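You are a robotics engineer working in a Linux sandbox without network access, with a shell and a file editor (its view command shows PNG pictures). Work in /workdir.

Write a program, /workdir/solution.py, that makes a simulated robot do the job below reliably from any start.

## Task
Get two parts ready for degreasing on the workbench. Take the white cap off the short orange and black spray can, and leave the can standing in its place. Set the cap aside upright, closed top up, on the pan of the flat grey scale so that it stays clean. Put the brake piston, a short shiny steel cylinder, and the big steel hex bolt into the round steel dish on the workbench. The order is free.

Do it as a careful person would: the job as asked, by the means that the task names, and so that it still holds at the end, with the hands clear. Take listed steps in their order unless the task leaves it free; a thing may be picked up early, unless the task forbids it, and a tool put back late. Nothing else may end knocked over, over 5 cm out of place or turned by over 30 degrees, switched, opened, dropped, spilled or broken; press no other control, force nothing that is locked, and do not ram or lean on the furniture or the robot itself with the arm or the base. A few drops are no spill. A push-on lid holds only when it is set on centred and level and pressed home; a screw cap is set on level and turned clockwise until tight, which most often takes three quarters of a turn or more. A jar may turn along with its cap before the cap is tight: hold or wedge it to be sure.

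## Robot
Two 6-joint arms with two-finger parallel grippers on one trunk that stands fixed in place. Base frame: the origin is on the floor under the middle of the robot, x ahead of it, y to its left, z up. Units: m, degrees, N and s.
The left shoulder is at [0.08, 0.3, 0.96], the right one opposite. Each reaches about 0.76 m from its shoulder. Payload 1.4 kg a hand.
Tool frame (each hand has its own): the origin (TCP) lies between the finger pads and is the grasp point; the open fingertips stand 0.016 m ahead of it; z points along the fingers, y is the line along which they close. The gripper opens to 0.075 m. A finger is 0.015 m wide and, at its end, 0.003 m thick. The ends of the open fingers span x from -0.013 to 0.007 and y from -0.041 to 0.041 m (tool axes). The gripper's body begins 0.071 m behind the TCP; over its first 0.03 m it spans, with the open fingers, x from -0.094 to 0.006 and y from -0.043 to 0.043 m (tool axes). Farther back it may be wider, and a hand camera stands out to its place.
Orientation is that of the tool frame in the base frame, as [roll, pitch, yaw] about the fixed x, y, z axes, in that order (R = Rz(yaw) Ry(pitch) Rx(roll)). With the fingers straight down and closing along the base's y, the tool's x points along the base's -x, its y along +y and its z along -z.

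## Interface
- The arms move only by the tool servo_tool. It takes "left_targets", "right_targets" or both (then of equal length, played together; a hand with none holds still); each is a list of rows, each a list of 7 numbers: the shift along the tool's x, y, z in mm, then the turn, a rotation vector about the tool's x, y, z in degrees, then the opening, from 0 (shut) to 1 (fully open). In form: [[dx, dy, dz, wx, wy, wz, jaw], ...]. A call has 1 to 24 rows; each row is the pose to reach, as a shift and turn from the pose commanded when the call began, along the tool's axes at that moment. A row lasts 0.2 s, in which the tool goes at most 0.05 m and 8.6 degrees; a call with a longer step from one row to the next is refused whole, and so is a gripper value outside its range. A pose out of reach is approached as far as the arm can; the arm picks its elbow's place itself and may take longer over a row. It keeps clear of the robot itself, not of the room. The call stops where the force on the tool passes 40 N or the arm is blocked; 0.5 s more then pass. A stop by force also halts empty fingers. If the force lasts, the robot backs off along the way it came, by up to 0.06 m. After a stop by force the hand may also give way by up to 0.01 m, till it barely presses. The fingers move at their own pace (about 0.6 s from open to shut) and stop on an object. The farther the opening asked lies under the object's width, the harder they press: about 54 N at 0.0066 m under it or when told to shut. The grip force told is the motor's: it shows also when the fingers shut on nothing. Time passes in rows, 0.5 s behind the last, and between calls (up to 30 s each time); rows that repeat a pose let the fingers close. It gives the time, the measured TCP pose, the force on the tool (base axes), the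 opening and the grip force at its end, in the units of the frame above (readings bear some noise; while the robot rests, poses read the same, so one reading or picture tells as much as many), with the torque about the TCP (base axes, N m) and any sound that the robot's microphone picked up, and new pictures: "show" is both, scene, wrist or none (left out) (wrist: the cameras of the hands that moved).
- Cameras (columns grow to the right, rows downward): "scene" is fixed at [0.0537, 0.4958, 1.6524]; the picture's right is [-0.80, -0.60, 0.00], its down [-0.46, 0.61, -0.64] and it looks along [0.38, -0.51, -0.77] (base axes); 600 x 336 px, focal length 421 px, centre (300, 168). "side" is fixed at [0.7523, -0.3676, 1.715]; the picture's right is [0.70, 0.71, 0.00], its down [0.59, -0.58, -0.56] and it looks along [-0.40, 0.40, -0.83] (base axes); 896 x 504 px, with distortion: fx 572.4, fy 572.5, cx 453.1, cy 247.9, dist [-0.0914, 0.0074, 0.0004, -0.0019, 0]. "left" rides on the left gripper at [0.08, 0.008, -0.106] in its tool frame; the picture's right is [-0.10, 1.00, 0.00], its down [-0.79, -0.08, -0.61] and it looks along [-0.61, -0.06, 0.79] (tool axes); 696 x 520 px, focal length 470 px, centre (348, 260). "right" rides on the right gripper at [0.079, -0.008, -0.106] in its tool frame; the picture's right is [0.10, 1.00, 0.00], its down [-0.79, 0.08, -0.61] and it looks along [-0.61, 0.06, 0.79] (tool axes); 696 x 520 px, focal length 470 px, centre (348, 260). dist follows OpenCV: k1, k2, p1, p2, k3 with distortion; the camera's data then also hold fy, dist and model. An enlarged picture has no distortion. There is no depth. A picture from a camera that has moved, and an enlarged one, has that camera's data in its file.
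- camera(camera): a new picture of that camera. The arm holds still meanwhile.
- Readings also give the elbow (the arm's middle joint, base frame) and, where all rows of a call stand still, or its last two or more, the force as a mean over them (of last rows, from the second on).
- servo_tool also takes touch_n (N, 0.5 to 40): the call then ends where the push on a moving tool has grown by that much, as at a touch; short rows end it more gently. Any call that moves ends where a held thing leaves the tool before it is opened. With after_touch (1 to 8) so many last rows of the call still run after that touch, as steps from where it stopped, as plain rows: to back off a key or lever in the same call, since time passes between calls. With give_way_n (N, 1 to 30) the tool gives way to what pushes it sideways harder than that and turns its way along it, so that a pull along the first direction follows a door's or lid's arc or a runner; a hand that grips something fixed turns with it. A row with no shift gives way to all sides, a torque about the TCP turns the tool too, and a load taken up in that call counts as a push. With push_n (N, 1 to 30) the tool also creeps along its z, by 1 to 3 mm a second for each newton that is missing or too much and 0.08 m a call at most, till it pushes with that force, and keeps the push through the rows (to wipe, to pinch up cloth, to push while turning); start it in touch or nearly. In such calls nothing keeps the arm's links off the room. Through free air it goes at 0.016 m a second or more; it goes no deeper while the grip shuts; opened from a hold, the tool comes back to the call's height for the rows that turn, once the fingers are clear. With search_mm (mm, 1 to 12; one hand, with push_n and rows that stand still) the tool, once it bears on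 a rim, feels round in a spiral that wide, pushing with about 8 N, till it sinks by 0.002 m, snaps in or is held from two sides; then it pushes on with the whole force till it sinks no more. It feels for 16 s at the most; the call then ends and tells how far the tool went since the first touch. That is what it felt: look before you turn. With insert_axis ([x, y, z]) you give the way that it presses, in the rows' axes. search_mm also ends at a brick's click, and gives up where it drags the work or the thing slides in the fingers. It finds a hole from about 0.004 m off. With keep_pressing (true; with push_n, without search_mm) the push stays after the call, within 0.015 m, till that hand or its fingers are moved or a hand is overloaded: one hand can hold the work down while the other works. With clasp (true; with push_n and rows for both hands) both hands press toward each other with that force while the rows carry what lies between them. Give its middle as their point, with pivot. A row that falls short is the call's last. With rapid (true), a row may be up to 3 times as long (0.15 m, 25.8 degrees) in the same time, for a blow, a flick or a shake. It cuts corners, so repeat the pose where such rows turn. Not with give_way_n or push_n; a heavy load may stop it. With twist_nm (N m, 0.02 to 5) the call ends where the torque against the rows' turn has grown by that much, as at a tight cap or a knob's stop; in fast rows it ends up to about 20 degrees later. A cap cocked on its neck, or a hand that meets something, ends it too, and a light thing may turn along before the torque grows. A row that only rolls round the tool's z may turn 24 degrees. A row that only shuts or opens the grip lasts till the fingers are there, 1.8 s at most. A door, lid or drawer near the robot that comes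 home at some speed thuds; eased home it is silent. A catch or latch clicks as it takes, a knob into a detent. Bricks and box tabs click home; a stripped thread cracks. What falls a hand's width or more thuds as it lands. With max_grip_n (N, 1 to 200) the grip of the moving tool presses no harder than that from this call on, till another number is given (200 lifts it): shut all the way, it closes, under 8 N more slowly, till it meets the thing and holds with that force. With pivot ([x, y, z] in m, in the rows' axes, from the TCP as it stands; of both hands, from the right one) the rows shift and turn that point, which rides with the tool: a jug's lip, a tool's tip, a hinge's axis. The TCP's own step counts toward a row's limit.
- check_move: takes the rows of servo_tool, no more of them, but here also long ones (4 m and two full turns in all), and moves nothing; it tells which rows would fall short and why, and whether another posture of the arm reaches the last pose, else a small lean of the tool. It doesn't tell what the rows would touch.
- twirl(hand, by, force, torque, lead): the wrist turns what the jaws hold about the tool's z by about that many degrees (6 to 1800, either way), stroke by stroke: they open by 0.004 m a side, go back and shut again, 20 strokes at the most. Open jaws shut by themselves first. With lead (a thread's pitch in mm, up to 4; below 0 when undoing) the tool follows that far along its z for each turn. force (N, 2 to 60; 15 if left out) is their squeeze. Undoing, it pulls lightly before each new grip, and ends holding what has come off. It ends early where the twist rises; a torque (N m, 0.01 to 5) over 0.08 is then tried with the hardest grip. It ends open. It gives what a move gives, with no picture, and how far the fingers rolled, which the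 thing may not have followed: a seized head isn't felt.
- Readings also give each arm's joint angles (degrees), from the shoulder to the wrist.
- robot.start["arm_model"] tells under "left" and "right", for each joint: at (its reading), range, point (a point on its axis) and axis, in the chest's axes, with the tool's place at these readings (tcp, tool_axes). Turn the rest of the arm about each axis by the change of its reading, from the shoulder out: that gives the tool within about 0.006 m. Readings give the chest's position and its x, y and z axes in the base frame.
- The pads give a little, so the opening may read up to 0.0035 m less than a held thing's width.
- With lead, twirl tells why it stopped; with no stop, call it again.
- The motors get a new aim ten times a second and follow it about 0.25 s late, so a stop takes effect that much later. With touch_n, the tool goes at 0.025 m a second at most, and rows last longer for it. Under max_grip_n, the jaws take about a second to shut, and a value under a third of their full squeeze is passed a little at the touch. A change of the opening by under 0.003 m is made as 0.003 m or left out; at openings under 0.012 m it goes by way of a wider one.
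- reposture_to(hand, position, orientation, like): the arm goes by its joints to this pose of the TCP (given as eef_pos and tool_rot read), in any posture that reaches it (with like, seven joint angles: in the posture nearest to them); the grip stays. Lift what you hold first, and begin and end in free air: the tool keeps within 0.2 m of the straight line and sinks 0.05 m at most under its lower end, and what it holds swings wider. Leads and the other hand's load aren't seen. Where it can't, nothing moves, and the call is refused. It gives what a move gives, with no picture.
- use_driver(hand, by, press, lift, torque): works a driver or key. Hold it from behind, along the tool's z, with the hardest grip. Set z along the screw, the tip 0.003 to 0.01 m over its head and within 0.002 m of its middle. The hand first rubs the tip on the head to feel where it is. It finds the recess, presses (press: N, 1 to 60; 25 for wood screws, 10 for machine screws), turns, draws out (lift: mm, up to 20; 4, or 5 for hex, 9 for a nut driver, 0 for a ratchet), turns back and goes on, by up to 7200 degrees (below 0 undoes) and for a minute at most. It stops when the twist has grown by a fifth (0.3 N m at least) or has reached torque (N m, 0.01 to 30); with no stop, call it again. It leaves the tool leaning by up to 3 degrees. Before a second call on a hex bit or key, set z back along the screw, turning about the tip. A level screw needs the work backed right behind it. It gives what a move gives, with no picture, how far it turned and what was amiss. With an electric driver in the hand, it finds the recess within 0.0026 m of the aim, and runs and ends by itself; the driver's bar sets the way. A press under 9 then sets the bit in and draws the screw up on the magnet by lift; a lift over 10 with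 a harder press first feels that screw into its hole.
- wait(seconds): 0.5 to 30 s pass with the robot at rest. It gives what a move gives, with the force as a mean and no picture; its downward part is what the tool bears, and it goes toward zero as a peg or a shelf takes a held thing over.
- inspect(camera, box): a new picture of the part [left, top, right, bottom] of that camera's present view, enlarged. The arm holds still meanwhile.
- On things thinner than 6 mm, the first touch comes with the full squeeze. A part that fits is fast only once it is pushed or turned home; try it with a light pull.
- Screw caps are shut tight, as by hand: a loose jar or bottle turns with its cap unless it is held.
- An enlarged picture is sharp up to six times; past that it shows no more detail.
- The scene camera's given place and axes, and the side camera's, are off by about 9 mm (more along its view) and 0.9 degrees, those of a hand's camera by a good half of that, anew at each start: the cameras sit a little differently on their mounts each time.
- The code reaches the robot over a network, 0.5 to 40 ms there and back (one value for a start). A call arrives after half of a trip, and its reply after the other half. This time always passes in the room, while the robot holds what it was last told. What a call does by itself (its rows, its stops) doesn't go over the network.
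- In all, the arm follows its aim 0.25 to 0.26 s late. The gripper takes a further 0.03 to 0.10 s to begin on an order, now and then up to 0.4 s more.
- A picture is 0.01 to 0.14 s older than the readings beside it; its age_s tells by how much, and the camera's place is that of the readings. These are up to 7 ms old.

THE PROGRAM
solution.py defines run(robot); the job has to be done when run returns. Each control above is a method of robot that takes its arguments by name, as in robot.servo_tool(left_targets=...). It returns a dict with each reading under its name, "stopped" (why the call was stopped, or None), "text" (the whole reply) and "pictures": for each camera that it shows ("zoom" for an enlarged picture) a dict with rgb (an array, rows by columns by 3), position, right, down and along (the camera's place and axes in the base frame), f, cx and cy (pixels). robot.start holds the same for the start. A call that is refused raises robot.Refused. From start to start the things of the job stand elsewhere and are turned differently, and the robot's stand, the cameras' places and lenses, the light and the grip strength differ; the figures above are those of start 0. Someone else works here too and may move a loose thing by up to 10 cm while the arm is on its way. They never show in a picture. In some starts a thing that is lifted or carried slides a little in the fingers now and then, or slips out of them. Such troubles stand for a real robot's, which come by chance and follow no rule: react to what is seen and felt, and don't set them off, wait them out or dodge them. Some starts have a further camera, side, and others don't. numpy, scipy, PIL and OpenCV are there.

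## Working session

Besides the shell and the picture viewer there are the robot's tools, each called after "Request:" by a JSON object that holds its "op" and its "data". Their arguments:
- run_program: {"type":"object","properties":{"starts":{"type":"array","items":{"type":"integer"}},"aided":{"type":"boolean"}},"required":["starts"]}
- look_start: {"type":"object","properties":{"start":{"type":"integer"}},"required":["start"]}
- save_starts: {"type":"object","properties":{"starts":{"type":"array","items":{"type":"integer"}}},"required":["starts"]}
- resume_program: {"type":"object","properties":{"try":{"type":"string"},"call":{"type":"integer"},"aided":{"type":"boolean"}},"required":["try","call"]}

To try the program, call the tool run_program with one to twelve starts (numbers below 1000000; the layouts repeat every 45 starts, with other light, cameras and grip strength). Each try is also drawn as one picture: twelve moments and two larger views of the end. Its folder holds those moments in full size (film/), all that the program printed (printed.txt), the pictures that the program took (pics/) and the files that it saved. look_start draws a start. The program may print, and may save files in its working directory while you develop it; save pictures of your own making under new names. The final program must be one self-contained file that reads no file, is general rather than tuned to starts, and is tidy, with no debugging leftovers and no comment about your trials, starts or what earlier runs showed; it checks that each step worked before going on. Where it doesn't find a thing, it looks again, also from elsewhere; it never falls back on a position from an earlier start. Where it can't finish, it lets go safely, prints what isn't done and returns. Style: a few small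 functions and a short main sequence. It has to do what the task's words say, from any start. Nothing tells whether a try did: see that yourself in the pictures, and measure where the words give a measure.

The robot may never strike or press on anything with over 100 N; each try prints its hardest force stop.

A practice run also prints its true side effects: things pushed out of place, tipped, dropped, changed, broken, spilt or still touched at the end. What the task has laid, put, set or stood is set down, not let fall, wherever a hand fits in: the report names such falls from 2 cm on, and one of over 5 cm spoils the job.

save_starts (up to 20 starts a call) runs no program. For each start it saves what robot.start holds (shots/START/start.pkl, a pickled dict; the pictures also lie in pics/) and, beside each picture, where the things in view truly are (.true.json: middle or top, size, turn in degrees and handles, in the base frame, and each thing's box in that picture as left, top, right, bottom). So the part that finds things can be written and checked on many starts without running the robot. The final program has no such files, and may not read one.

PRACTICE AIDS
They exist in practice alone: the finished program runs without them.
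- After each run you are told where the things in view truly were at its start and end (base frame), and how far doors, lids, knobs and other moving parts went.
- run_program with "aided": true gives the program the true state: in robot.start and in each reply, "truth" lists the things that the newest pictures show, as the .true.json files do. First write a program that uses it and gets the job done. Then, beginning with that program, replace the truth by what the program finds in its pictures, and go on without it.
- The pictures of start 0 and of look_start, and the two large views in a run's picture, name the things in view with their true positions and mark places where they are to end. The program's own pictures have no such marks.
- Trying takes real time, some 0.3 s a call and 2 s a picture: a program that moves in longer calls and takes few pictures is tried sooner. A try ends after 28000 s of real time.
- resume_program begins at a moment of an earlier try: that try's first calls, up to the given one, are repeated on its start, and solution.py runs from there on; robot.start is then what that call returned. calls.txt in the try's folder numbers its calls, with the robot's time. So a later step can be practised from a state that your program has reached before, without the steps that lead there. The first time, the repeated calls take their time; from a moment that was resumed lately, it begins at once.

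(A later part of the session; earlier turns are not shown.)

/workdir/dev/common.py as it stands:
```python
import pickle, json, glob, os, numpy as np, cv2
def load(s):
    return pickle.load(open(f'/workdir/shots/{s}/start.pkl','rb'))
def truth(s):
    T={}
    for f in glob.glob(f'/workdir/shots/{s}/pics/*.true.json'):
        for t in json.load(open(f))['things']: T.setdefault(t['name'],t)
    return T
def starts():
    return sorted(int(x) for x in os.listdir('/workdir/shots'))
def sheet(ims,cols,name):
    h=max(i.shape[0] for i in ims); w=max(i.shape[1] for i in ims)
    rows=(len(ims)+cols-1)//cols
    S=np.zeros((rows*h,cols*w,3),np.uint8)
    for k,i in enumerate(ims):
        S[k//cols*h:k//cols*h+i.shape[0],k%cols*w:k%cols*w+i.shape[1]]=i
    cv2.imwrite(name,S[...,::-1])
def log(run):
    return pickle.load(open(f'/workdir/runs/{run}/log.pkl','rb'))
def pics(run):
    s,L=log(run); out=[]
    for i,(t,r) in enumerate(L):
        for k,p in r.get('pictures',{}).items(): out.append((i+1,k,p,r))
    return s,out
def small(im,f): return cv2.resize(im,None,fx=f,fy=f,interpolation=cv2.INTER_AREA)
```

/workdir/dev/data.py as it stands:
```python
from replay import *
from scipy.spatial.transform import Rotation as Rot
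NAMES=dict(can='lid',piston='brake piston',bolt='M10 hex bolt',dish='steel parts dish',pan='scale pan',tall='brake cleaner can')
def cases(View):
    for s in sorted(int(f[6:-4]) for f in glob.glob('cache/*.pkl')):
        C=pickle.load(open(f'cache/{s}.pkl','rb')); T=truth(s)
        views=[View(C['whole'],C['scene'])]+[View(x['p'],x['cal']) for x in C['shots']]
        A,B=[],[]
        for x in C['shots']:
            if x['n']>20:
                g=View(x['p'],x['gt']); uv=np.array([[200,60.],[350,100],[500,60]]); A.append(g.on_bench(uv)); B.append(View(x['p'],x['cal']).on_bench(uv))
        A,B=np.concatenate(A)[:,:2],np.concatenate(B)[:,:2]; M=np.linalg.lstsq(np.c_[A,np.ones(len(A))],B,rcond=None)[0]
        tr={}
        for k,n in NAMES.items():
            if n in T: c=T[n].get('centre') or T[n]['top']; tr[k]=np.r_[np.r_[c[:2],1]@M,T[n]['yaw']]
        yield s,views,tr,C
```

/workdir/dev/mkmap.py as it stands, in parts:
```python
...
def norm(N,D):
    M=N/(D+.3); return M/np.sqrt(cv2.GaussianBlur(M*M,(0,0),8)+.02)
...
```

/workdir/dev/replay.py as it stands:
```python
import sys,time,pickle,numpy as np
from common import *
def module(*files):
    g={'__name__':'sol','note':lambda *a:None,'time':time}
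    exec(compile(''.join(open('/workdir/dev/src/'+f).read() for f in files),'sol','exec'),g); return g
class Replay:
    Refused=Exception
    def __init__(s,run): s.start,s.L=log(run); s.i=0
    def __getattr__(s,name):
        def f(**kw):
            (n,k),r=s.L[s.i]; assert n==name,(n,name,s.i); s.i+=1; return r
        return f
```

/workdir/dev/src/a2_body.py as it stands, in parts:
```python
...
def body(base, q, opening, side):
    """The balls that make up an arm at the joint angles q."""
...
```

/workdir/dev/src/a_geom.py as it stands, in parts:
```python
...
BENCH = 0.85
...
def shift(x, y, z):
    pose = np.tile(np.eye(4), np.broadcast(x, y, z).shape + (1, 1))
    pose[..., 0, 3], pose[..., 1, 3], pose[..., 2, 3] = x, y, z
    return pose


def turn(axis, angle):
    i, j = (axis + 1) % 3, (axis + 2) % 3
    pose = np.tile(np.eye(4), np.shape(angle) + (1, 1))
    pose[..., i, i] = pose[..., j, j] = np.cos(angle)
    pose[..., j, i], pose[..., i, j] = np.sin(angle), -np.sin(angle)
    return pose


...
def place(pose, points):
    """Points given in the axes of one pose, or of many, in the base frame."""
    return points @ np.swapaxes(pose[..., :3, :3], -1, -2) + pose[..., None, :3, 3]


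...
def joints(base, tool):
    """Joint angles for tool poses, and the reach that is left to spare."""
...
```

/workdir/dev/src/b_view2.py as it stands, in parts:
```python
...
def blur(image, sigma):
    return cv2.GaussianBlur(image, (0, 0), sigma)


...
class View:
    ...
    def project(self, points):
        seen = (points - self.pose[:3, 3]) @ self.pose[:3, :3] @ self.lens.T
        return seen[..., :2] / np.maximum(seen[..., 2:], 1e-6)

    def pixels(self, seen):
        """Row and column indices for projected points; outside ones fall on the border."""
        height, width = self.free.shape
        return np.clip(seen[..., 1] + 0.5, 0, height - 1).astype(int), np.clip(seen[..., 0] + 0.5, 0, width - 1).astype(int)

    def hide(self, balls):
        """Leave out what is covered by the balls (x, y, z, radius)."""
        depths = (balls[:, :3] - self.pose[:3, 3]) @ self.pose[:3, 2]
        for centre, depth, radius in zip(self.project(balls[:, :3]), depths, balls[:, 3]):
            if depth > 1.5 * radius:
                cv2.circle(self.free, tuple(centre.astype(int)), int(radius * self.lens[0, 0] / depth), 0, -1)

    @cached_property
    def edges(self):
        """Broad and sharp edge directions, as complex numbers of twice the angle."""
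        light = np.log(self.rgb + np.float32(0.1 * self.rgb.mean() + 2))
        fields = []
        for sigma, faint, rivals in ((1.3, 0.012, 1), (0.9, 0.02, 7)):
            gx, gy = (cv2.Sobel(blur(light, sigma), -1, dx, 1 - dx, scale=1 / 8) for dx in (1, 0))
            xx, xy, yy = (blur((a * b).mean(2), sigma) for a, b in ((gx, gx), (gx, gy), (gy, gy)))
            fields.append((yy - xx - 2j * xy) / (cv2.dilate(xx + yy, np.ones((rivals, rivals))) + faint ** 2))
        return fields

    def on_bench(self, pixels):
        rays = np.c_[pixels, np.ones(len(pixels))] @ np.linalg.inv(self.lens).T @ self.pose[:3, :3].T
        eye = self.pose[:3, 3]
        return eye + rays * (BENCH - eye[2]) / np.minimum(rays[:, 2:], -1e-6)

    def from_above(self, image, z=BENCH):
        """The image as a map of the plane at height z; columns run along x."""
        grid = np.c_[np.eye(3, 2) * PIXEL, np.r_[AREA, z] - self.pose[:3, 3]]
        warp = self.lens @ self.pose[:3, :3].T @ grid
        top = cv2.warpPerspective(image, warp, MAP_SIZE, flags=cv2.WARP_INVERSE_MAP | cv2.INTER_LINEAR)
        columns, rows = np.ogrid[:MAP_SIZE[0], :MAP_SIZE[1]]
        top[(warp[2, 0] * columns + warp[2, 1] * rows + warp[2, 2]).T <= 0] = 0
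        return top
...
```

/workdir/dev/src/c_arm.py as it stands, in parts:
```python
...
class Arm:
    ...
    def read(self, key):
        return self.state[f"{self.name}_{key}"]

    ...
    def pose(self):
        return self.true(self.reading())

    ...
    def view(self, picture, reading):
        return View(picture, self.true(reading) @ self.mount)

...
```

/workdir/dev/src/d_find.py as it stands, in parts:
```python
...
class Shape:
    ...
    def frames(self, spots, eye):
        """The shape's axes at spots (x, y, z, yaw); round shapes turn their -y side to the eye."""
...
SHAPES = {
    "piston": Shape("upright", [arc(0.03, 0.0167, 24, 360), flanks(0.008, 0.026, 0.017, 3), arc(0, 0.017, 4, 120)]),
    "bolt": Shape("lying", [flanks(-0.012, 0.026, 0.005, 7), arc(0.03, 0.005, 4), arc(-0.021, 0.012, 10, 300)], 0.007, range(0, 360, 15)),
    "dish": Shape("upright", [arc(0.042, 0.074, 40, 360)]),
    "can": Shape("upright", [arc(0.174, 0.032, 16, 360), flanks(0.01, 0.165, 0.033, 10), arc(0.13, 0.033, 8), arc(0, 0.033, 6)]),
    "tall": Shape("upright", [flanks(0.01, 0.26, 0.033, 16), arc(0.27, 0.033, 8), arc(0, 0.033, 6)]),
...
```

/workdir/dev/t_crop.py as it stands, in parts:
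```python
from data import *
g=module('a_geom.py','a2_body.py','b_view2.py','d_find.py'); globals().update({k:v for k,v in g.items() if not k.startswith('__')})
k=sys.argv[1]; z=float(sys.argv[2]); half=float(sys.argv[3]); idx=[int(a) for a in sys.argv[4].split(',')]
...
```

View /workdir/dev/a.png

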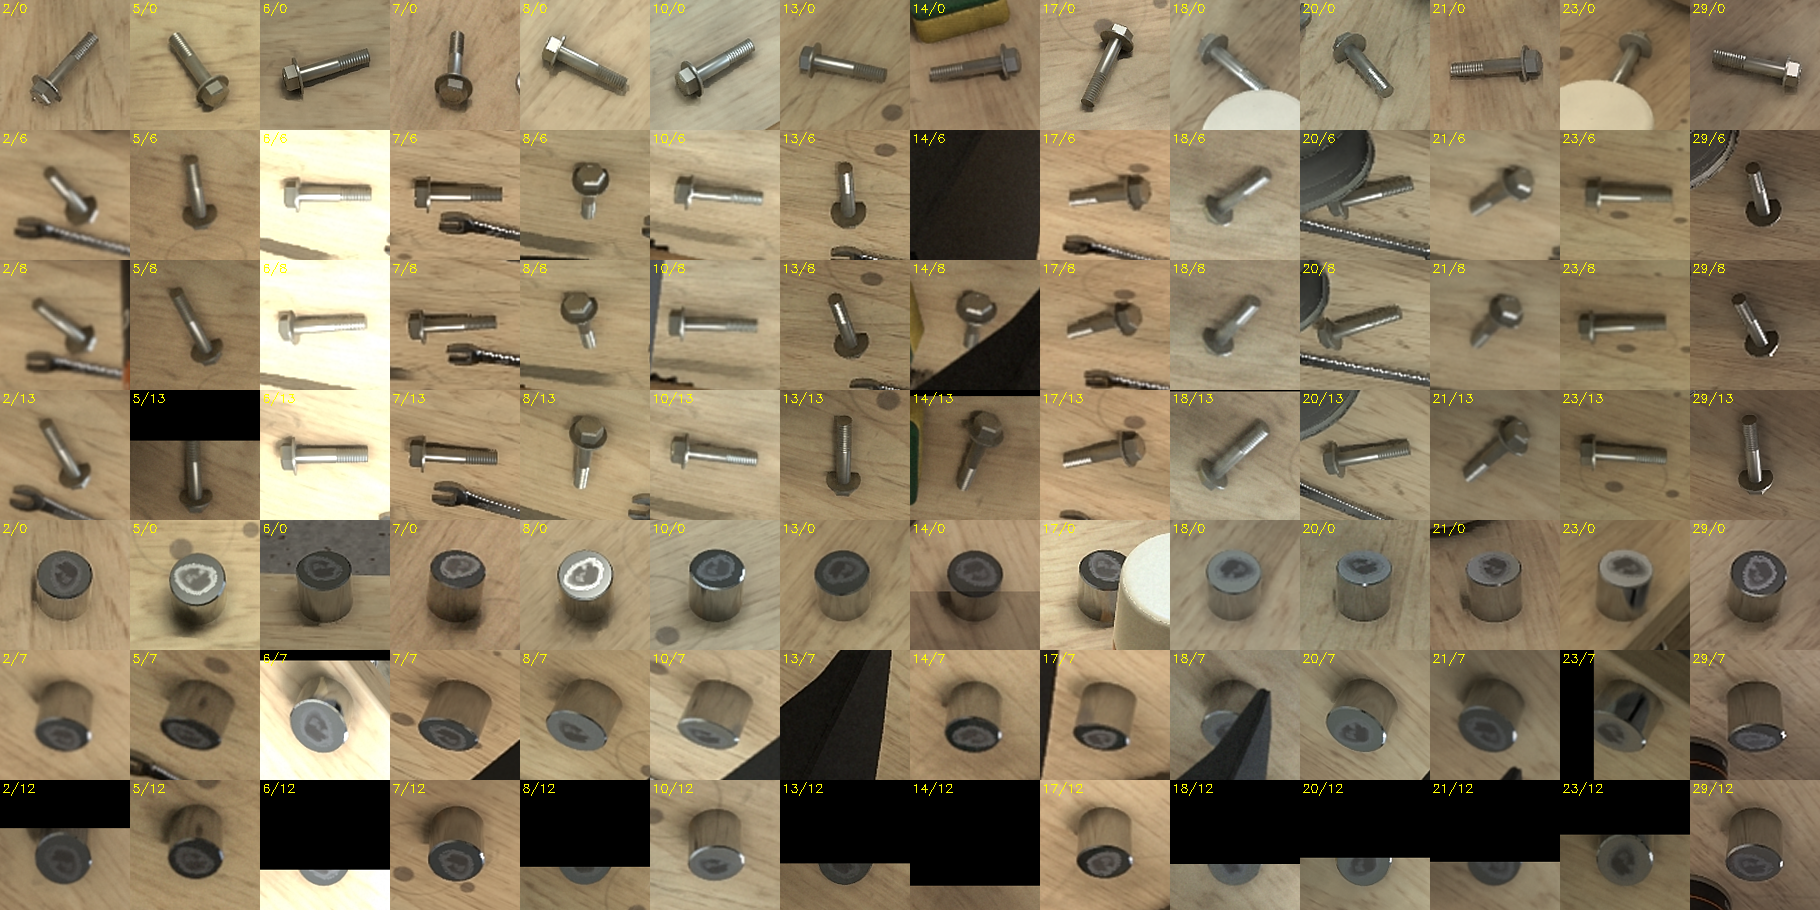

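View /workdir/dev/b.png

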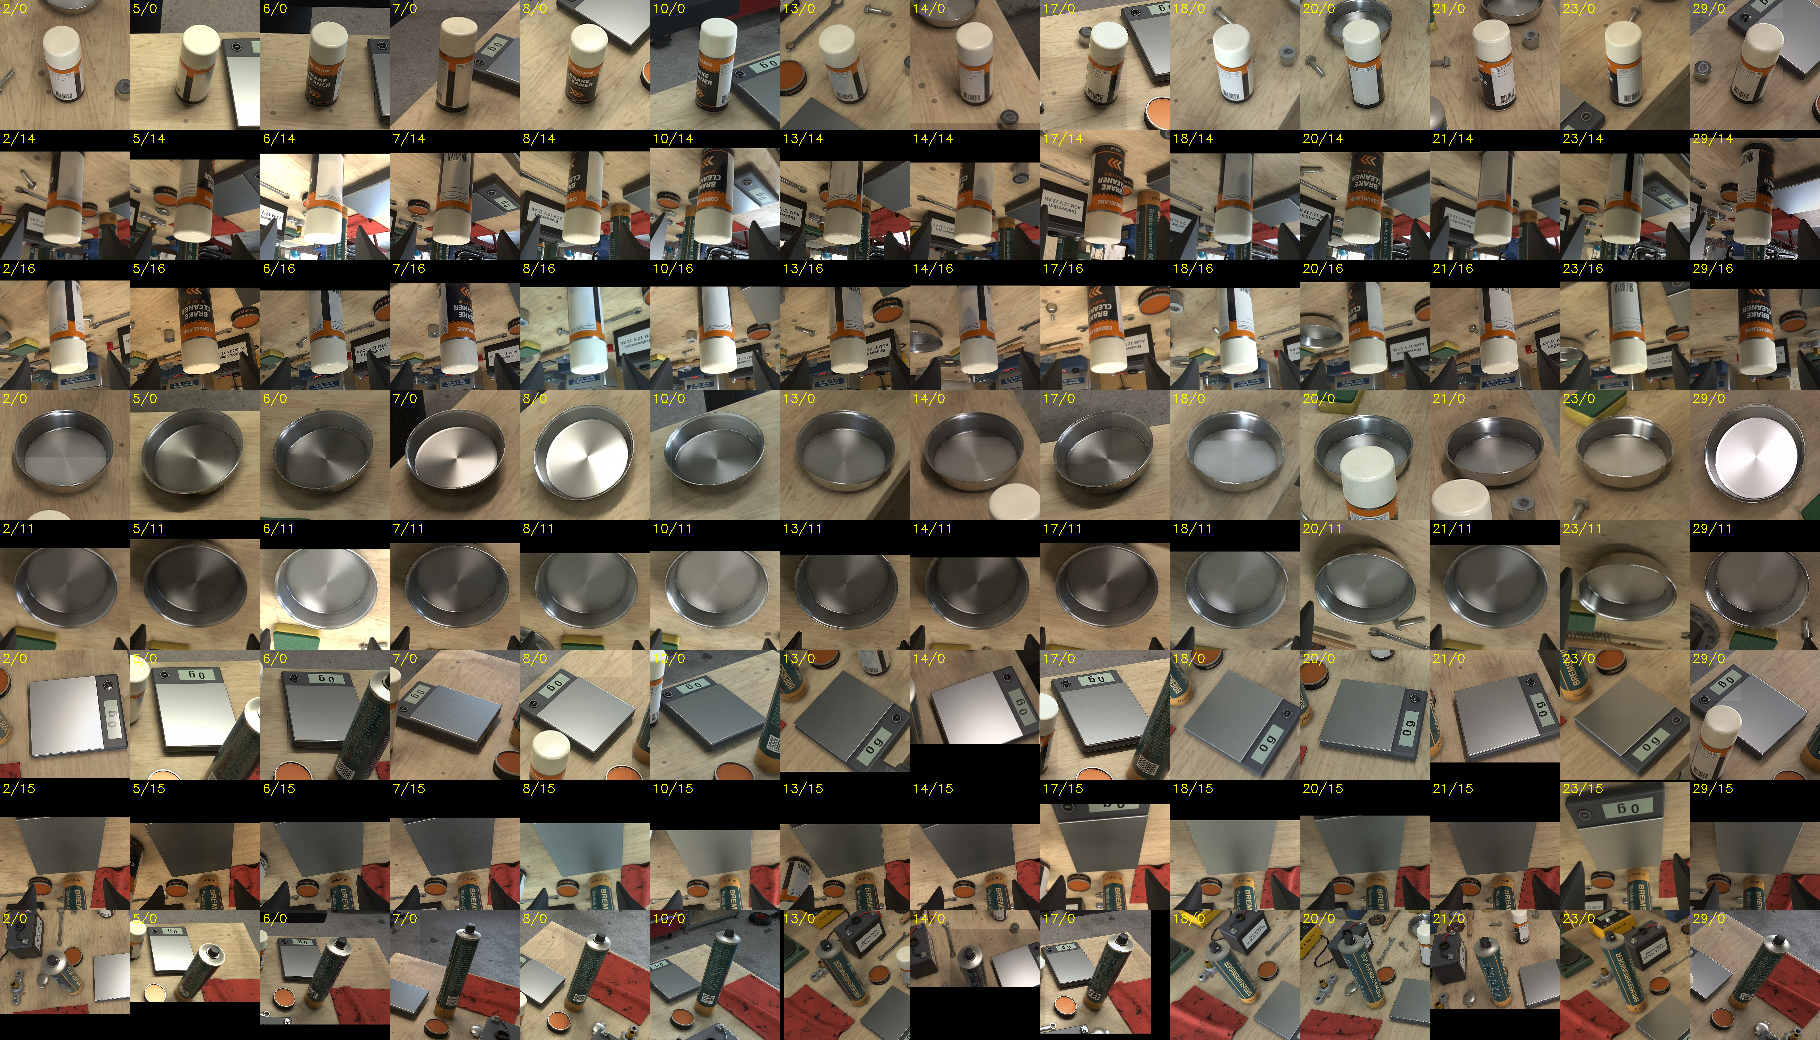

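```bash
cd /workdir/dev; cat > t_over.py <<'E'
from data import *
g=module('a_geom.py','a2_body.py','b_view2.py','d_find.py'); globals().update({k:v for k,v in g.items() if not k.startswith('__')})
# mean bolt picture in its own frame, from the scene views
ims=[]
for s,views,tr,C in cases(View):
    v=views[0]; x,y,yaw=tr['bolt']; F=SHAPES['bolt'].frames(np.array([[x,y,BENCH,np.radians(yaw)]]),v.pose[:3,3])[0]
    a,b=np.meshgrid(np.arange(-.045,.045,.0002),np.arange(-.025,.025,.0002)); P=place(F,np.stack([b,0*a,a],-1).reshape(-1,3)); uv=v.project(P).reshape(*a.shape,2).astype(np.float32)
    im=cv2.remap(v.rgb,uv[...,0],uv[...,1],cv2.INTER_CUBIC)
    for k in range(0,450,50): im[::4,k+25]=[255,0,0]
    for k in range(25,250,50): im[k,::4]=[255,0,0]
    d=F[:3,3]-v.pose[:3,3]; cv2.putText(im,'%d %.0f'%(s,np.degrees(np.arcsin(d@F[:3,2]/np.linalg.norm(d)))),(2,20),0,.7,(255,255,0),2); ims.append(im)
sheet(ims,4,'a.png')
E
python t_over.py; python - <<'E'
import sys; sys.path.insert(0,'/workdir/dev')
from common import *
T=truth(0)
for k in ('M10 hex bolt','brake piston','lid','small capped brake cleaner can','steel parts dish','scale pan','parts scale','brake cleaner can'): print(T[k])
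print([round(truth(s)['parts scale']['yaw']) for s in range(30)])
E
```

```text
{'name': 'M10 hex bolt', 'centre': [0.633, -0.09, 0.858], 'size': [0.06, 0.018, 0.016], 'yaw': -172.0, 'tilt': 0, 'foot_top_z': [0.85, 0.866], 'box': [511, 394, 548, 424]}
{'name': 'brake piston', 'centre': [0.46, 0.07, 0.865], 'size': [0.034, 0.034, 0.03], 'yaw': -116.0, 'tilt': 0, 'foot_top_z': [0.85, 0.88], 'box': [505, 263, 526, 288]}
{'name': 'lid', 'centre': [0.576, 0.115, 1.003], 'size': [0.066, 0.066, 0.046], 'yaw': -48.0, 'tilt': 0, 'foot_top_z': [0.98, 1.026], 'box': [576, 231, 625, 282]}
{'name': 'small capped brake cleaner can', 'centre': [0.576, 0.115, 0.931], 'size': [0.066, 0.066, 0.162], 'yaw': -48.0, 'tilt': 0, 'foot_top_z': [0.85, 1.011], 'box': [562, 262, 615, 322]}
{'name': 'steel parts dish', 'centre': [0.436, -0.203, 0.871], 'size': [0.15, 0.146, 0.042], 'yaw': -1.0, 'tilt': 0, 'foot_top_z': [0.85, 0.892], 'box': [338, 319, 435, 411]}
{'name': 'scale pan', 'top': [0.52, 0.3, 0.883], 'size': [0.15, 0.144], 'yaw': -90.0}
{'name': 'parts scale', 'centre': [0.495, 0.3, 0.866], 'size': [0.16, 0.2, 0.033], 'yaw': -90.0, 'tilt': 0, 'foot_top_z': [0.85, 0.883], 'box': [544, 162, 678, 272]}
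{'name': 'brake cleaner can', 'centre': [0.67, 0.315, 0.996], 'size': [0.065, 0.065, 0.292], 'yaw': -90.0, 'tilt': 0, 'foot_top_z': [0.85, 1.142], 'box': [671, 144, 779, 284]}
[-90, -90, -90, -90, -90, -90, -90, -90, -90, -90, -90, -90, -90, -90, -90, -90, -90, -90, -90, -90, -90, -90, -90, -90, -90, -90, -90, -90, -90, -90]
```

View /workdir/dev/a.png

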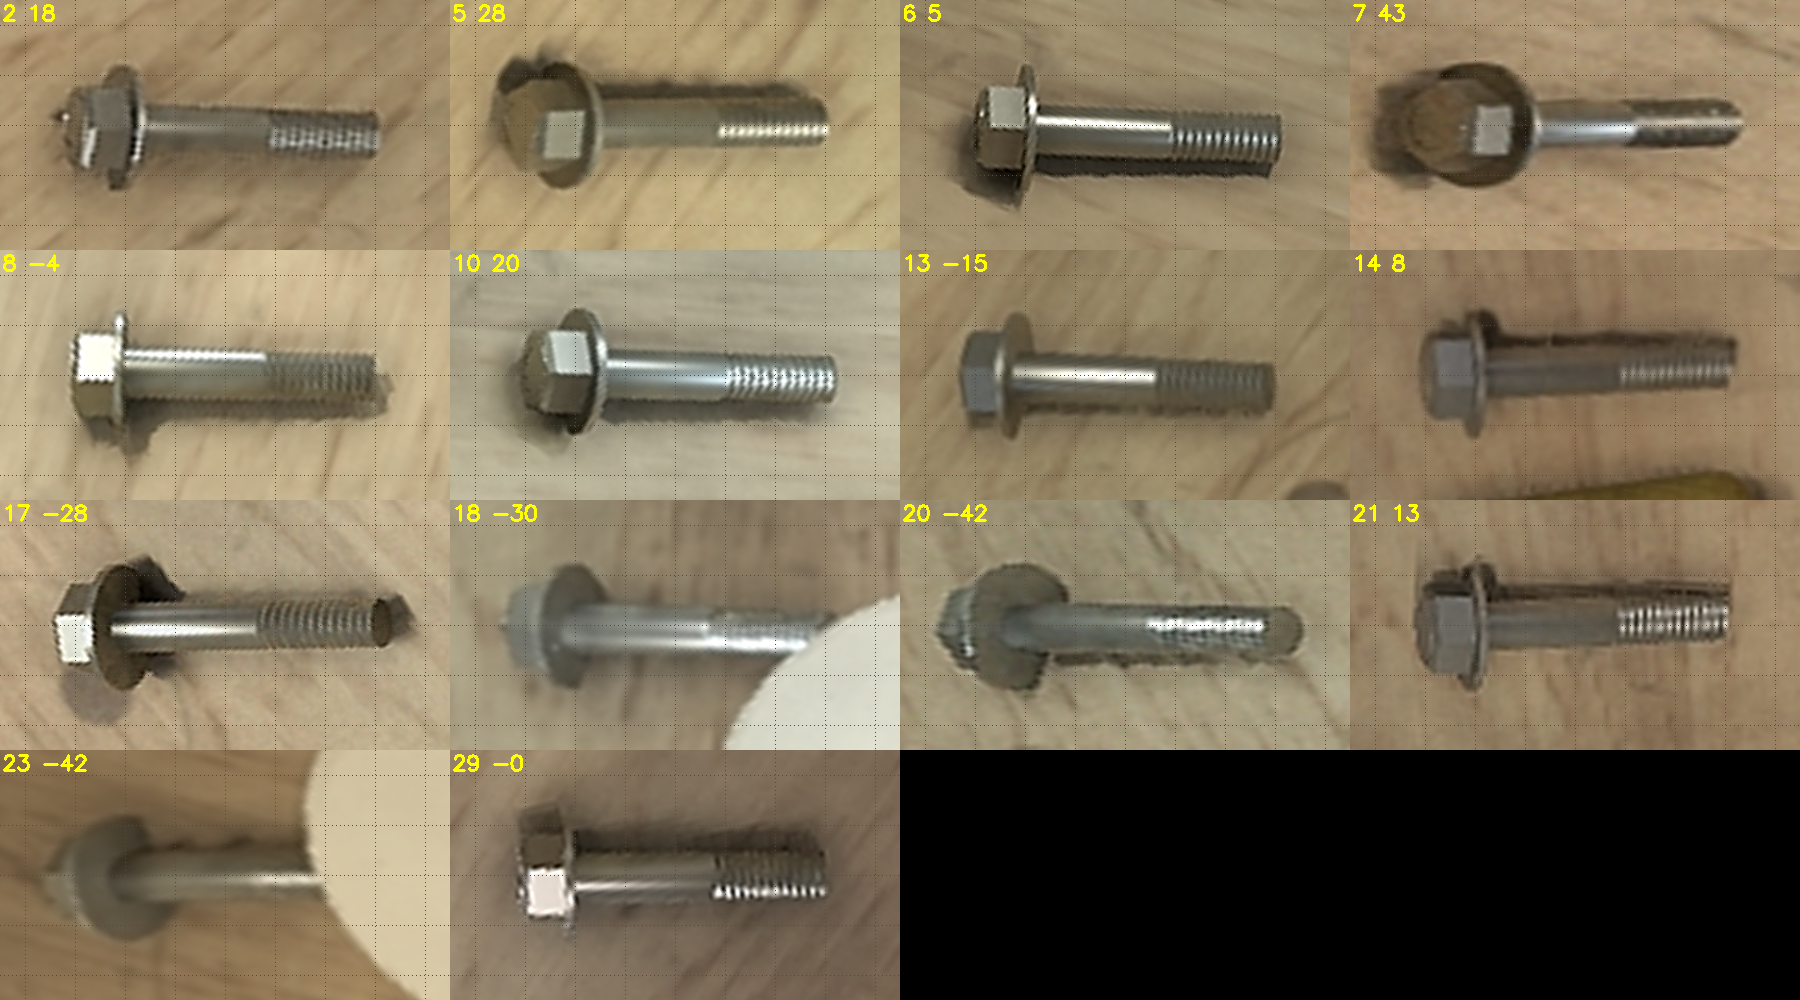

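```bash
cd /workdir/dev; python - <<'E'
s=open('src/b_view2.py').read()
s=s.replace('''    def on_bench(self, pixels):''','''    @cached_property
    def colours(self):
        """Maps from 0 to 1 of how well each pixel answers to a few plain descriptions."""
        def tone(rgb):
            red, green, blue = np.moveaxis(np.log(rgb + np.float32(4)), -1, 0)
            return np.stack([(red - green) / 0.1, (red - blue) / 0.17, green / 0.5], -1)

        here = tone(blur(self.rgb, 1))
        ground = cv2.medianBlur(self.rgb[::4, ::4].copy(), 41)
        plain = np.exp(-np.sum((here - tone(cv2.resize(ground, self.free.shape[::-1]))) ** 2, -1))
        wood = (abs(here[..., 0] - 1.7) < 2) & (abs(here[..., 1] - 3) < 2.5) & (here[..., 2] > 6.6)
        redness, warmth, light = np.moveaxis(here - np.median(here[wood] if wood.any() else here[0], 0), -1, 0)
        return {"plain": plain, "odd": 1 - plain, "orange": np.clip(np.minimum(redness, warmth) - 1, 0, 1),
                "white": np.clip(np.minimum(light + 1.5, 1.5 - warmth), 0, 1), "green": np.clip(-redness - 1, 0, 1)}

    def on_bench(self, pixels):''')
open('src/b_view2.py','w').write(s)
E
cat > src/d_find.py <<'E'


# ---------------------------------------------------------------- shapes

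def arc(along, radius, count, span=150):
    """Points and tangents on a ring about the axis, centred on the side that faces the camera."""
    angle = np.radians(span) * ((np.arange(count) + 0.5) / count - 0.5)
    sin, cos = np.sin(angle), np.cos(angle)
    return np.c_[radius * sin, -radius * cos, np.full(count, along), cos, sin, 0 * sin]


def line(start, end, count):
    run = np.subtract(end, start)
    return np.c_[np.linspace(start, end, count), np.tile(run / np.linalg.norm(run), (count, 1))]


def mirrored(rows):
    return np.r_[rows, rows * [-1, 1, 1, -1, 1, 1]]


def flanks(start, end, radius, count):
    return mirrored(line([radius, 0, start], [radius, 0, end], count))


def rectangle(left, right, half, z, count):
    corners = np.array([[left, -half, z], [right, -half, z], [right, half, z], [left, half, z]])
    sides = zip(corners, np.roll(corners, 1, 0))
    return np.concatenate([line(0.9 * a + 0.1 * b, 0.1 * a + 0.9 * b, count) for a, b in sides])


def grid(*axes):
    return np.stack(np.meshgrid(*axes, indexing="ij"), -1).reshape(-1, len(axes))


class Shape:
    """A thing's edges and the colours of some of its points; it is placed by spots (x, y, z, yaw)."""

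    def __init__(self, kind, outline, height=0.0, turns=(0,), **colours):
        self.kind, self.height, self.turns = kind, height, np.radians(turns)
        self.parts = {name: np.concatenate(rows) for name, rows in dict(outline=outline, **colours).items()}

    def frames(self, spots, eye):
        """The shape's axes at the spots; round shapes turn their -y side to the eye."""
        frames = shift(*(spots[:, :3] + [0, 0, self.height]).T) @ turn(2, spots[:, 3])
        if self.kind != "box":
            axis = frames[:, :3, 0 if self.kind == "lying" else 2].copy()
            side = np.cross(frames[:, :3, 3] - eye, axis)
            side /= np.linalg.norm(side, axis=1, keepdims=True)
            frames[:, :3, :3] = np.stack([side, np.cross(axis, side), axis], -1)
        return frames

    def evidence(self, view, spots, sharp):
        """For each part and spot: the agreement with the view, and the share that is in sight."""
        frames = np.linalg.inv(view.pose) @ self.frames(spots, view.pose[:3, 3])
        to_picture, found = np.float32(view.lens @ frames[:, :3]), []
        for name, rows in self.parts.items():
            points = to_picture[..., :3] @ np.float32(rows[:, :3].T) + to_picture[..., 3:]
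            seen = points[:, :2] / np.maximum(points[:, 2:], 1e-3)
            where = view.pixels(np.moveaxis(seen, 1, -1))
            if name == "outline":
                tangents = to_picture[..., :3] @ np.float32(rows[:, 3:].T)
                run = tangents[:, :2] - seen * tangents[:, 2:]
                run = run[:, 0] - 1j * run[:, 1]
                match = (view.edges[sharp][where] * run ** 2).real / (abs(run) ** 2 + 1e-9)
            else:
                match = view.colours[name][where]
            found.append([(match * view.free[where]).mean(1), view.free[where].mean(1)])
        return np.array(found)

    def score(self, views, spots, sharp=0):
        """Edge agreement over all the views, marked down where the colours are wrong."""
        match, sight = np.moveaxis(sum(self.evidence(view, spots, sharp) for view in views), 1, 0)
        colours = (match[1:] + 0.05) / (sight[1:] + 0.1)
        return match[0] / (sight[0] + 0.2) * np.minimum(0.3 + colours, 1).prod(0)

    def climb(self, views, spot, steps=(0.0015, 0.0007), rise=False):
        """The best spot close to the given one."""
        for step in steps:
            near = np.arange(-2, 3) * step
            spots = spot + grid(near, near, near if rise else [0], near * 35 if len(self.turns) > 1 else [0])
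            spot = spots[self.score(views, spots, sharp=step < 0.001).argmax()]
        return spot, self.score(views, spot[None])[0]


CAP_OUTLINE = [arc(0.044, 0.032, 16, 360), flanks(0.005, 0.038, 0.033, 4), arc(0, 0.033, 8)]
SHAPES = {
    "piston": Shape("upright", [arc(0.03, 0.0167, 24, 360), flanks(0.008, 0.026, 0.017, 3), arc(0, 0.017, 4, 120)],
                    odd=[arc(0.03, 0.013, 8, 360)], plain=[flanks(0.005, 0.03, 0.026, 4)]),
    "bolt": Shape("lying", [flanks(-0.012, 0.026, 0.005, 7), arc(0.03, 0.005, 3), arc(-0.0205, 0.0122, 10, 300),
                            arc(-0.03, 0.008, 3, 120)], 0.008, range(0, 360, 12),
                  odd=[flanks(-0.026, 0.026, 0.002, 6), flanks(-0.026, -0.021, 0.007, 3)],
                  plain=[flanks(-0.005, 0.032, 0.013, 4), flanks(0.038, 0.044, 0.002, 3), flanks(-0.042, -0.048, 0.003, 3)]),
    "dish": Shape("upright", [arc(0.042, 0.074, 40, 360)]),
    "can": Shape("upright", [arc(0.174, 0.032, 16, 360), flanks(0.01, 0.165, 0.033, 10), arc(0.13, 0.033, 8), arc(0, 0.033, 6)],
                 white=[arc(0.14, 0.033, 4, 100), arc(0.165, 0.033, 4, 100)], orange=[arc(0.12, 0.033, 8, 120)]),
    "tall": Shape("upright", [flanks(0.01, 0.25, 0.0325, 16), arc(0.262, 0.0325, 8), arc(0, 0.0325, 6)],
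                  green=[arc(z, 0.0325, 5, 120) for z in (0.07, 0.13, 0.19, 0.24)], orange=[arc(0.015, 0.0325, 6, 120)]),
    "pan": Shape("box", [rectangle(-0.072, 0.072, 0.075, 0.033, 6), rectangle(-0.125, 0.075, 0.08, 0.029, 6)]),
}
E
cat > t_col.py <<'E'
from data import *
g=module('a_geom.py','a2_body.py','b_view2.py','d_find.py'); globals().update({k:v for k,v in g.items() if not k.startswith('__')})
ims=[]
for s,views,tr,C in cases(View):
    if s not in(6,8,14,18,23): continue
    for i in(0,16):
        v=views[i]; c=v.colours; uv=v.project(np.r_[(tr['can'][:2]+tr['tall'][:2])/2,BENCH+.1]).astype(int); h,w=v.free.shape
        x=np.clip(uv[0]-348,0,w-696); y=np.clip(uv[1]-260,0,h-520); cr=lambda a:small(np.uint8(a[y:y+520,x:x+696]),.45)
        ims+=[cr(v.rgb),cr(np.stack([c['orange'],c['green'],c['white']],-1)*255),cr(c['plain'][...,None]*[255,255,255])]
sheet(ims,6,'a.png')
E
python t_col.py
```

```text
(no output)
```

View /workdir/dev/a.png

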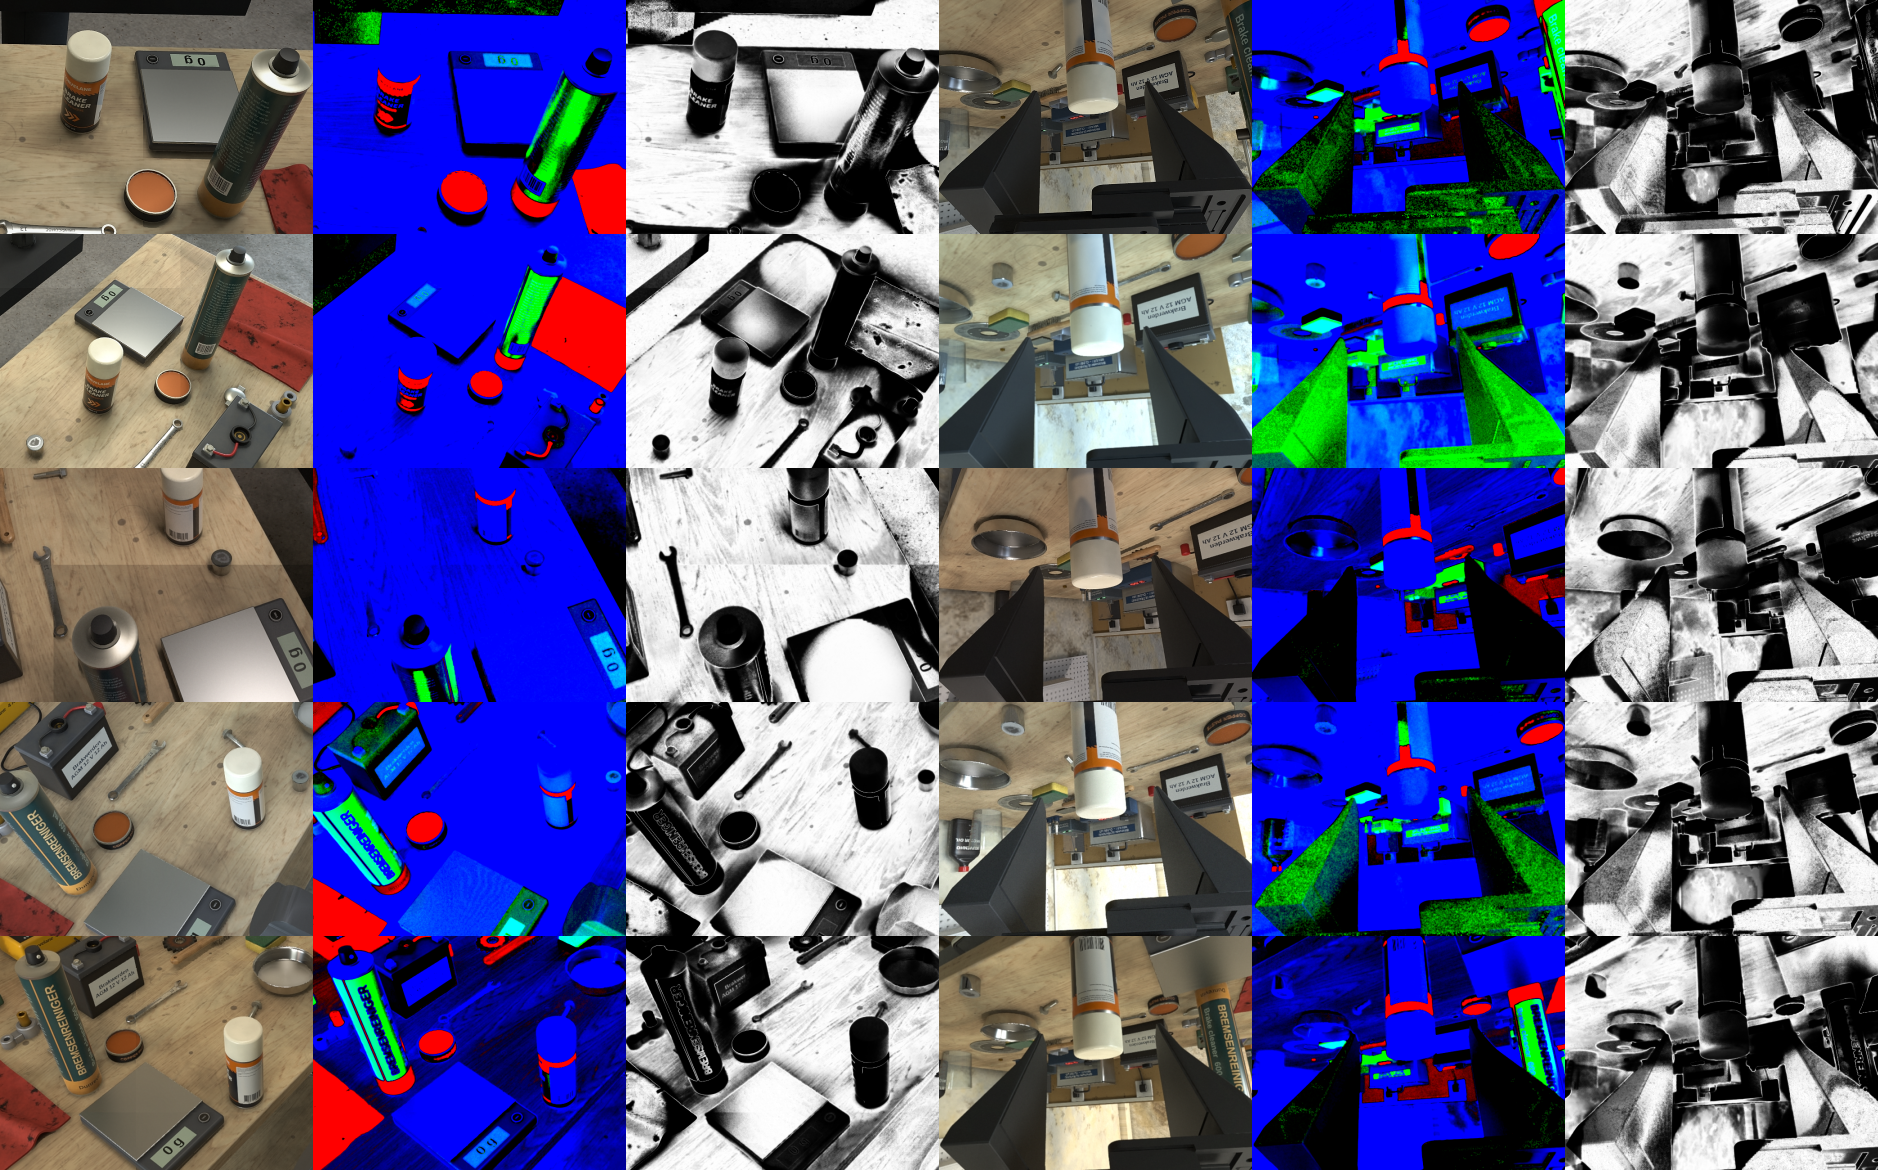

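```bash
cd /workdir/dev; cat > t_search.py <<'E'
from data import *
g=module('a_geom.py','a2_body.py','b_view2.py','d_find.py'); globals().update({k:v for k,v in g.items() if not k.startswith('__')})
keys=sys.argv[1].split(',')
for s,views,tr,C in cases(View):
    for v,x in zip(views[1:],C['shots']):
        sd=1 if x['h']=='left' else -1; base=np.array([.06,.3*sd,.96]); v.hide(body(base,joints(base,x['cal']@np.linalg.inv(x['mount']))[0],.075,sd))
    row=f'{s:2d}'
    for k in keys:
        sh=SHAPES[k]
        t=time.time(); S=grid(np.arange(.3,.85,.003),np.arange(-.4,.5,.003) if k!='bolt' else np.arange(-.35,.3,.003),[BENCH],sh.turns)
        e=np.concatenate([sh.score(views[:1],c) for c in np.array_split(S,len(S)//20000)]); res=[]
        for n in range(6):
            sp,sc=sh.climb(views[:1],S[e.argmax()]); e[np.hypot(*(S[:,:2]-sp[:2]).T)<.02]=-1; res.append((np.hypot(*(sp[:2]-tr[k][:2])),sc,sh.climb(views[:11],sp)[1],sp))
        T=[r for r in res if r[0]<.01]; Fs=[r for r in res if r[0]>.03]
        hv=dict(bolt=13,piston=7,dish=11,can=14,pan=15,tall=4)[k]; h=sh.climb(views[hv:hv+1],np.r_[tr[k][:2],BENCH,np.radians(tr[k][2])*(k=='bolt')])[1]
        row+=f' | {k} '+(f'{T[0][0]*1000:.0f}mm {T[0][1]:.2f}/{T[0][2]:.2f}' if T else '---')+f' h{h:.2f}'+(f' vs {max(r[1] for r in Fs):.2f}/{max(r[2] for r in Fs):.2f}' if Fs else '')
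        if k=='bolt': row+=' %.0fs'%(time.time()-t)
    print(row,flush=True)
E
python t_search.py bolt,piston > o1.txt & python t_search.py can,tall,dish,pan > o2.txt; wait; cat o1.txt o2.txt
cat > t_over2.py <<'E'
from data import *
g=module('a_geom.py','a2_body.py','b_view2.py','d_find.py'); globals().update({k:v for k,v in g.items() if not k.startswith('__')})
ims=[]
for k,top in(('can',.19),('tall',.3)):
  for s,views,tr,C in cases(View):
    v=views[0 if k=='tall' else 16 if s%2 else 0]; sp=SHAPES[k].climb(views[:11],np.r_[tr[k][:2],BENCH,0])[0]; F=SHAPES[k].frames(sp[None],v.pose[:3,3])[0]
    zs=np.arange(top,-.01,-.0005); a,z=np.meshgrid(np.linspace(-1.4,1.4,130),zs); P=place(F,np.stack([.033*np.sin(a),-.033*np.cos(a),z],-1).reshape(-1,3)); uv=v.project(P).reshape(*a.shape,2).astype(np.float32)
    im=cv2.remap(v.rgb,uv[...,0],uv[...,1],cv2.INTER_CUBIC)
    for zz in np.arange(0,top,.02): r=int(round((top-zz)/.0005)); im[r,::4]=[255,0,0]; cv2.putText(im,'%d'%round(zz*1000),(0,r),0,.35,(0,255,255))
    ims.append(im)
cv2.imwrite('a.png',np.vstack([np.hstack(ims[:14]),np.hstack(ims[14:])])[...,::-1])
E
python t_over2.py
```

```text
 2 | bolt 2mm 0.49/0.22 h0.61 vs 0.43/0.12 6s | piston 1mm 0.74/0.77 h0.68 vs 0.39/0.10
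 5 | bolt 3mm 0.52/0.54 h0.40 vs 0.48/0.16 6s | piston 3mm 0.62/0.68 h0.73 vs 0.34/0.14
 6 | bolt 2mm 0.61/0.35 h0.50 vs 0.48/0.16 6s | piston 1mm 0.58/0.76 h0.60 vs 0.55/0.55
 7 | bolt 1mm 0.52/0.32 h0.45 vs 0.56/0.19 6s | piston 1mm 0.73/0.65 h0.69 vs 0.49/0.15
 8 | bolt 4mm 0.50/0.39 h0.47 vs 0.45/0.13 6s | piston 1mm 0.68/0.69 h0.64 vs 0.62/0.12
10 | bolt 1mm 0.52/0.38 h0.48 vs 0.46/0.13 7s | piston 0mm 0.72/0.57 h0.56 vs 0.59/0.17
13 | bolt 5mm 0.47/0.55 h0.53 vs 0.48/0.19 7s | piston 1mm 0.74/0.76 h0.00 vs 0.40/0.27
14 | bolt 3mm 0.51/0.17 h0.41 vs 0.50/0.09 6s | piston 1mm 0.70/0.79 h0.68 vs 0.63/0.19
17 | bolt 2mm 0.64/0.44 h0.51 vs 0.52/0.17 6s | piston 0mm 0.32/0.74 h0.39 vs 0.36/0.16
18 | bolt 4mm 0.45/0.48 h0.56 vs 0.43/0.15 6s | piston 2mm 0.62/0.70 h0.41 vs 0.31/0.24
20 | bolt 3mm 0.57/0.13 h0.46 vs 0.42/0.19 6s | piston 2mm 0.62/0.63 h0.57 vs 0.35/0.29
21 | bolt 2mm 0.48/0.38 h0.41 vs 0.42/0.10 6s | piston 0mm 0.60/0.66 h0.58 vs 0.54/0.13
23 | bolt --- h0.48 vs 0.40/0.26 6s | piston 1mm 0.68/0.64 h0.49 vs 0.26/0.21
29 | bolt 3mm 0.44/0.47 h0.64 vs 0.51/0.18 5s | piston 1mm 0.70/0.68 h0.65 vs 0.61/0.16
 2 | can 2mm 0.73/0.65 h0.62 vs 0.24/0.08 | tall 4mm 0.32/0.30 h0.25 vs 0.23/0.01 | dish 0mm 0.74/0.78 h0.69 vs 0.63/0.29 | pan 1mm 0.77/0.81 h0.54 vs 0.48/0.64
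 5 | can 3mm 0.65/0.70 h0.54 vs 0.30/0.06 | tall --- h0.43 vs 0.21/0.03 | dish 2mm 0.67/0.77 h0.74 vs 0.56/0.23 | pan 3mm 0.65/0.63 h0.56 vs 0.44/0.43
 6 | can 1mm 0.71/0.60 h0.56 vs 0.20/0.05 | tall 5mm 0.43/0.26 h0.40 vs 0.20/0.08 | dish 3mm 0.70/0.76 h0.70 vs 0.47/0.18 | pan 3mm 0.62/0.72 h0.51 vs 0.42/0.37
 7 | can 6mm 0.68/0.65 h0.70 vs 0.29/0.07 | tall 1mm 0.64/0.43 h0.51 vs 0.61/0.11 | dish 2mm 0.75/0.79 h0.75 vs 0.59/0.24 | pan 2mm 0.74/0.66 h0.56 vs 0.45/0.41
 8 | can 1mm 0.71/0.65 h0.67 vs 0.29/0.13 | tall 3mm 0.54/0.40 h0.55 vs 0.26/0.10 | dish 1mm 0.72/0.77 h0.69 vs 0.38/0.18 | pan 2mm 0.77/0.69 h0.53 vs 0.50/0.41
10 | can 0mm 0.73/0.69 h0.66 vs 0.21/0.08 | tall 6mm 0.62/0.38 h0.06 vs 0.67/0.15 | dish 2mm 0.73/0.72 h0.69 vs 0.45/0.16 | pan 1mm 0.73/0.66 h0.51 vs 0.42/0.29
13 | can 2mm 0.66/0.65 h0.66 vs 0.19/0.07 | tall 2mm 0.48/0.40 h0.53 vs 0.18/0.28 | dish 2mm 0.70/0.78 h0.71 vs 0.44/0.23 | pan 2mm 0.69/0.69 h0.61 vs 0.60/0.52
14 | can 1mm 0.69/0.64 h0.62 vs 0.24/0.06 | tall 10mm 0.38/0.24 h0.65 vs 0.27/0.04 | dish 1mm 0.71/0.83 h0.67 vs 0.43/0.25 | pan 3mm 0.64/0.77 h0.57 vs 0.41/0.49
17 | can 2mm 0.70/0.60 h0.59 vs 0.19/0.12 | tall 3mm 0.37/0.44 h0.06 vs 0.13/0.10 | dish 2mm 0.68/0.76 h0.76 vs 0.48/0.19 | pan 2mm 0.58/0.78 h0.68 vs 0.36/0.43
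18 | can 2mm 0.68/0.65 h0.64 vs 0.20/0.10 | tall 4mm 0.59/0.47 h0.47 vs 0.14/0.12 | dish 0mm 0.63/0.73 h0.70 vs 0.60/0.29 | pan 3mm 0.64/0.65 h0.42 vs 0.59/0.37
20 | can 2mm 0.71/0.67 h0.69 vs 0.29/0.18 | tall 6mm 0.57/0.42 h0.40 vs 0.17/0.19 | dish 1mm 0.60/0.66 h0.71 vs 0.63/0.36 | pan 1mm 0.69/0.71 h0.52 vs 0.49/0.48
21 | can 2mm 0.67/0.61 h0.67 vs 0.23/0.27 | tall --- h0.58 vs 0.23/0.13 | dish 1mm 0.72/0.80 h0.69 vs 0.67/0.36 | pan 3mm 0.66/0.68 h0.49 vs 0.49/0.56
23 | can 2mm 0.69/0.68 h0.64 vs 0.14/0.04 | tall 3mm 0.54/0.24 h0.39 vs 0.13/0.11 | dish 5mm 0.65/0.63 h0.67 vs 0.46/0.22 | pan 3mm 0.59/0.56 h0.49 vs 0.46/0.34
29 | can 1mm 0.74/0.65 h0.65 vs 0.23/0.04 | tall 2mm 0.69/0.27 h0.51 vs 0.28/0.04 | dish 5mm 0.68/0.73 h0.70 vs 0.55/0.22 | pan 1mm 0.65/0.63 h0.54 vs 0.36/0.14
```

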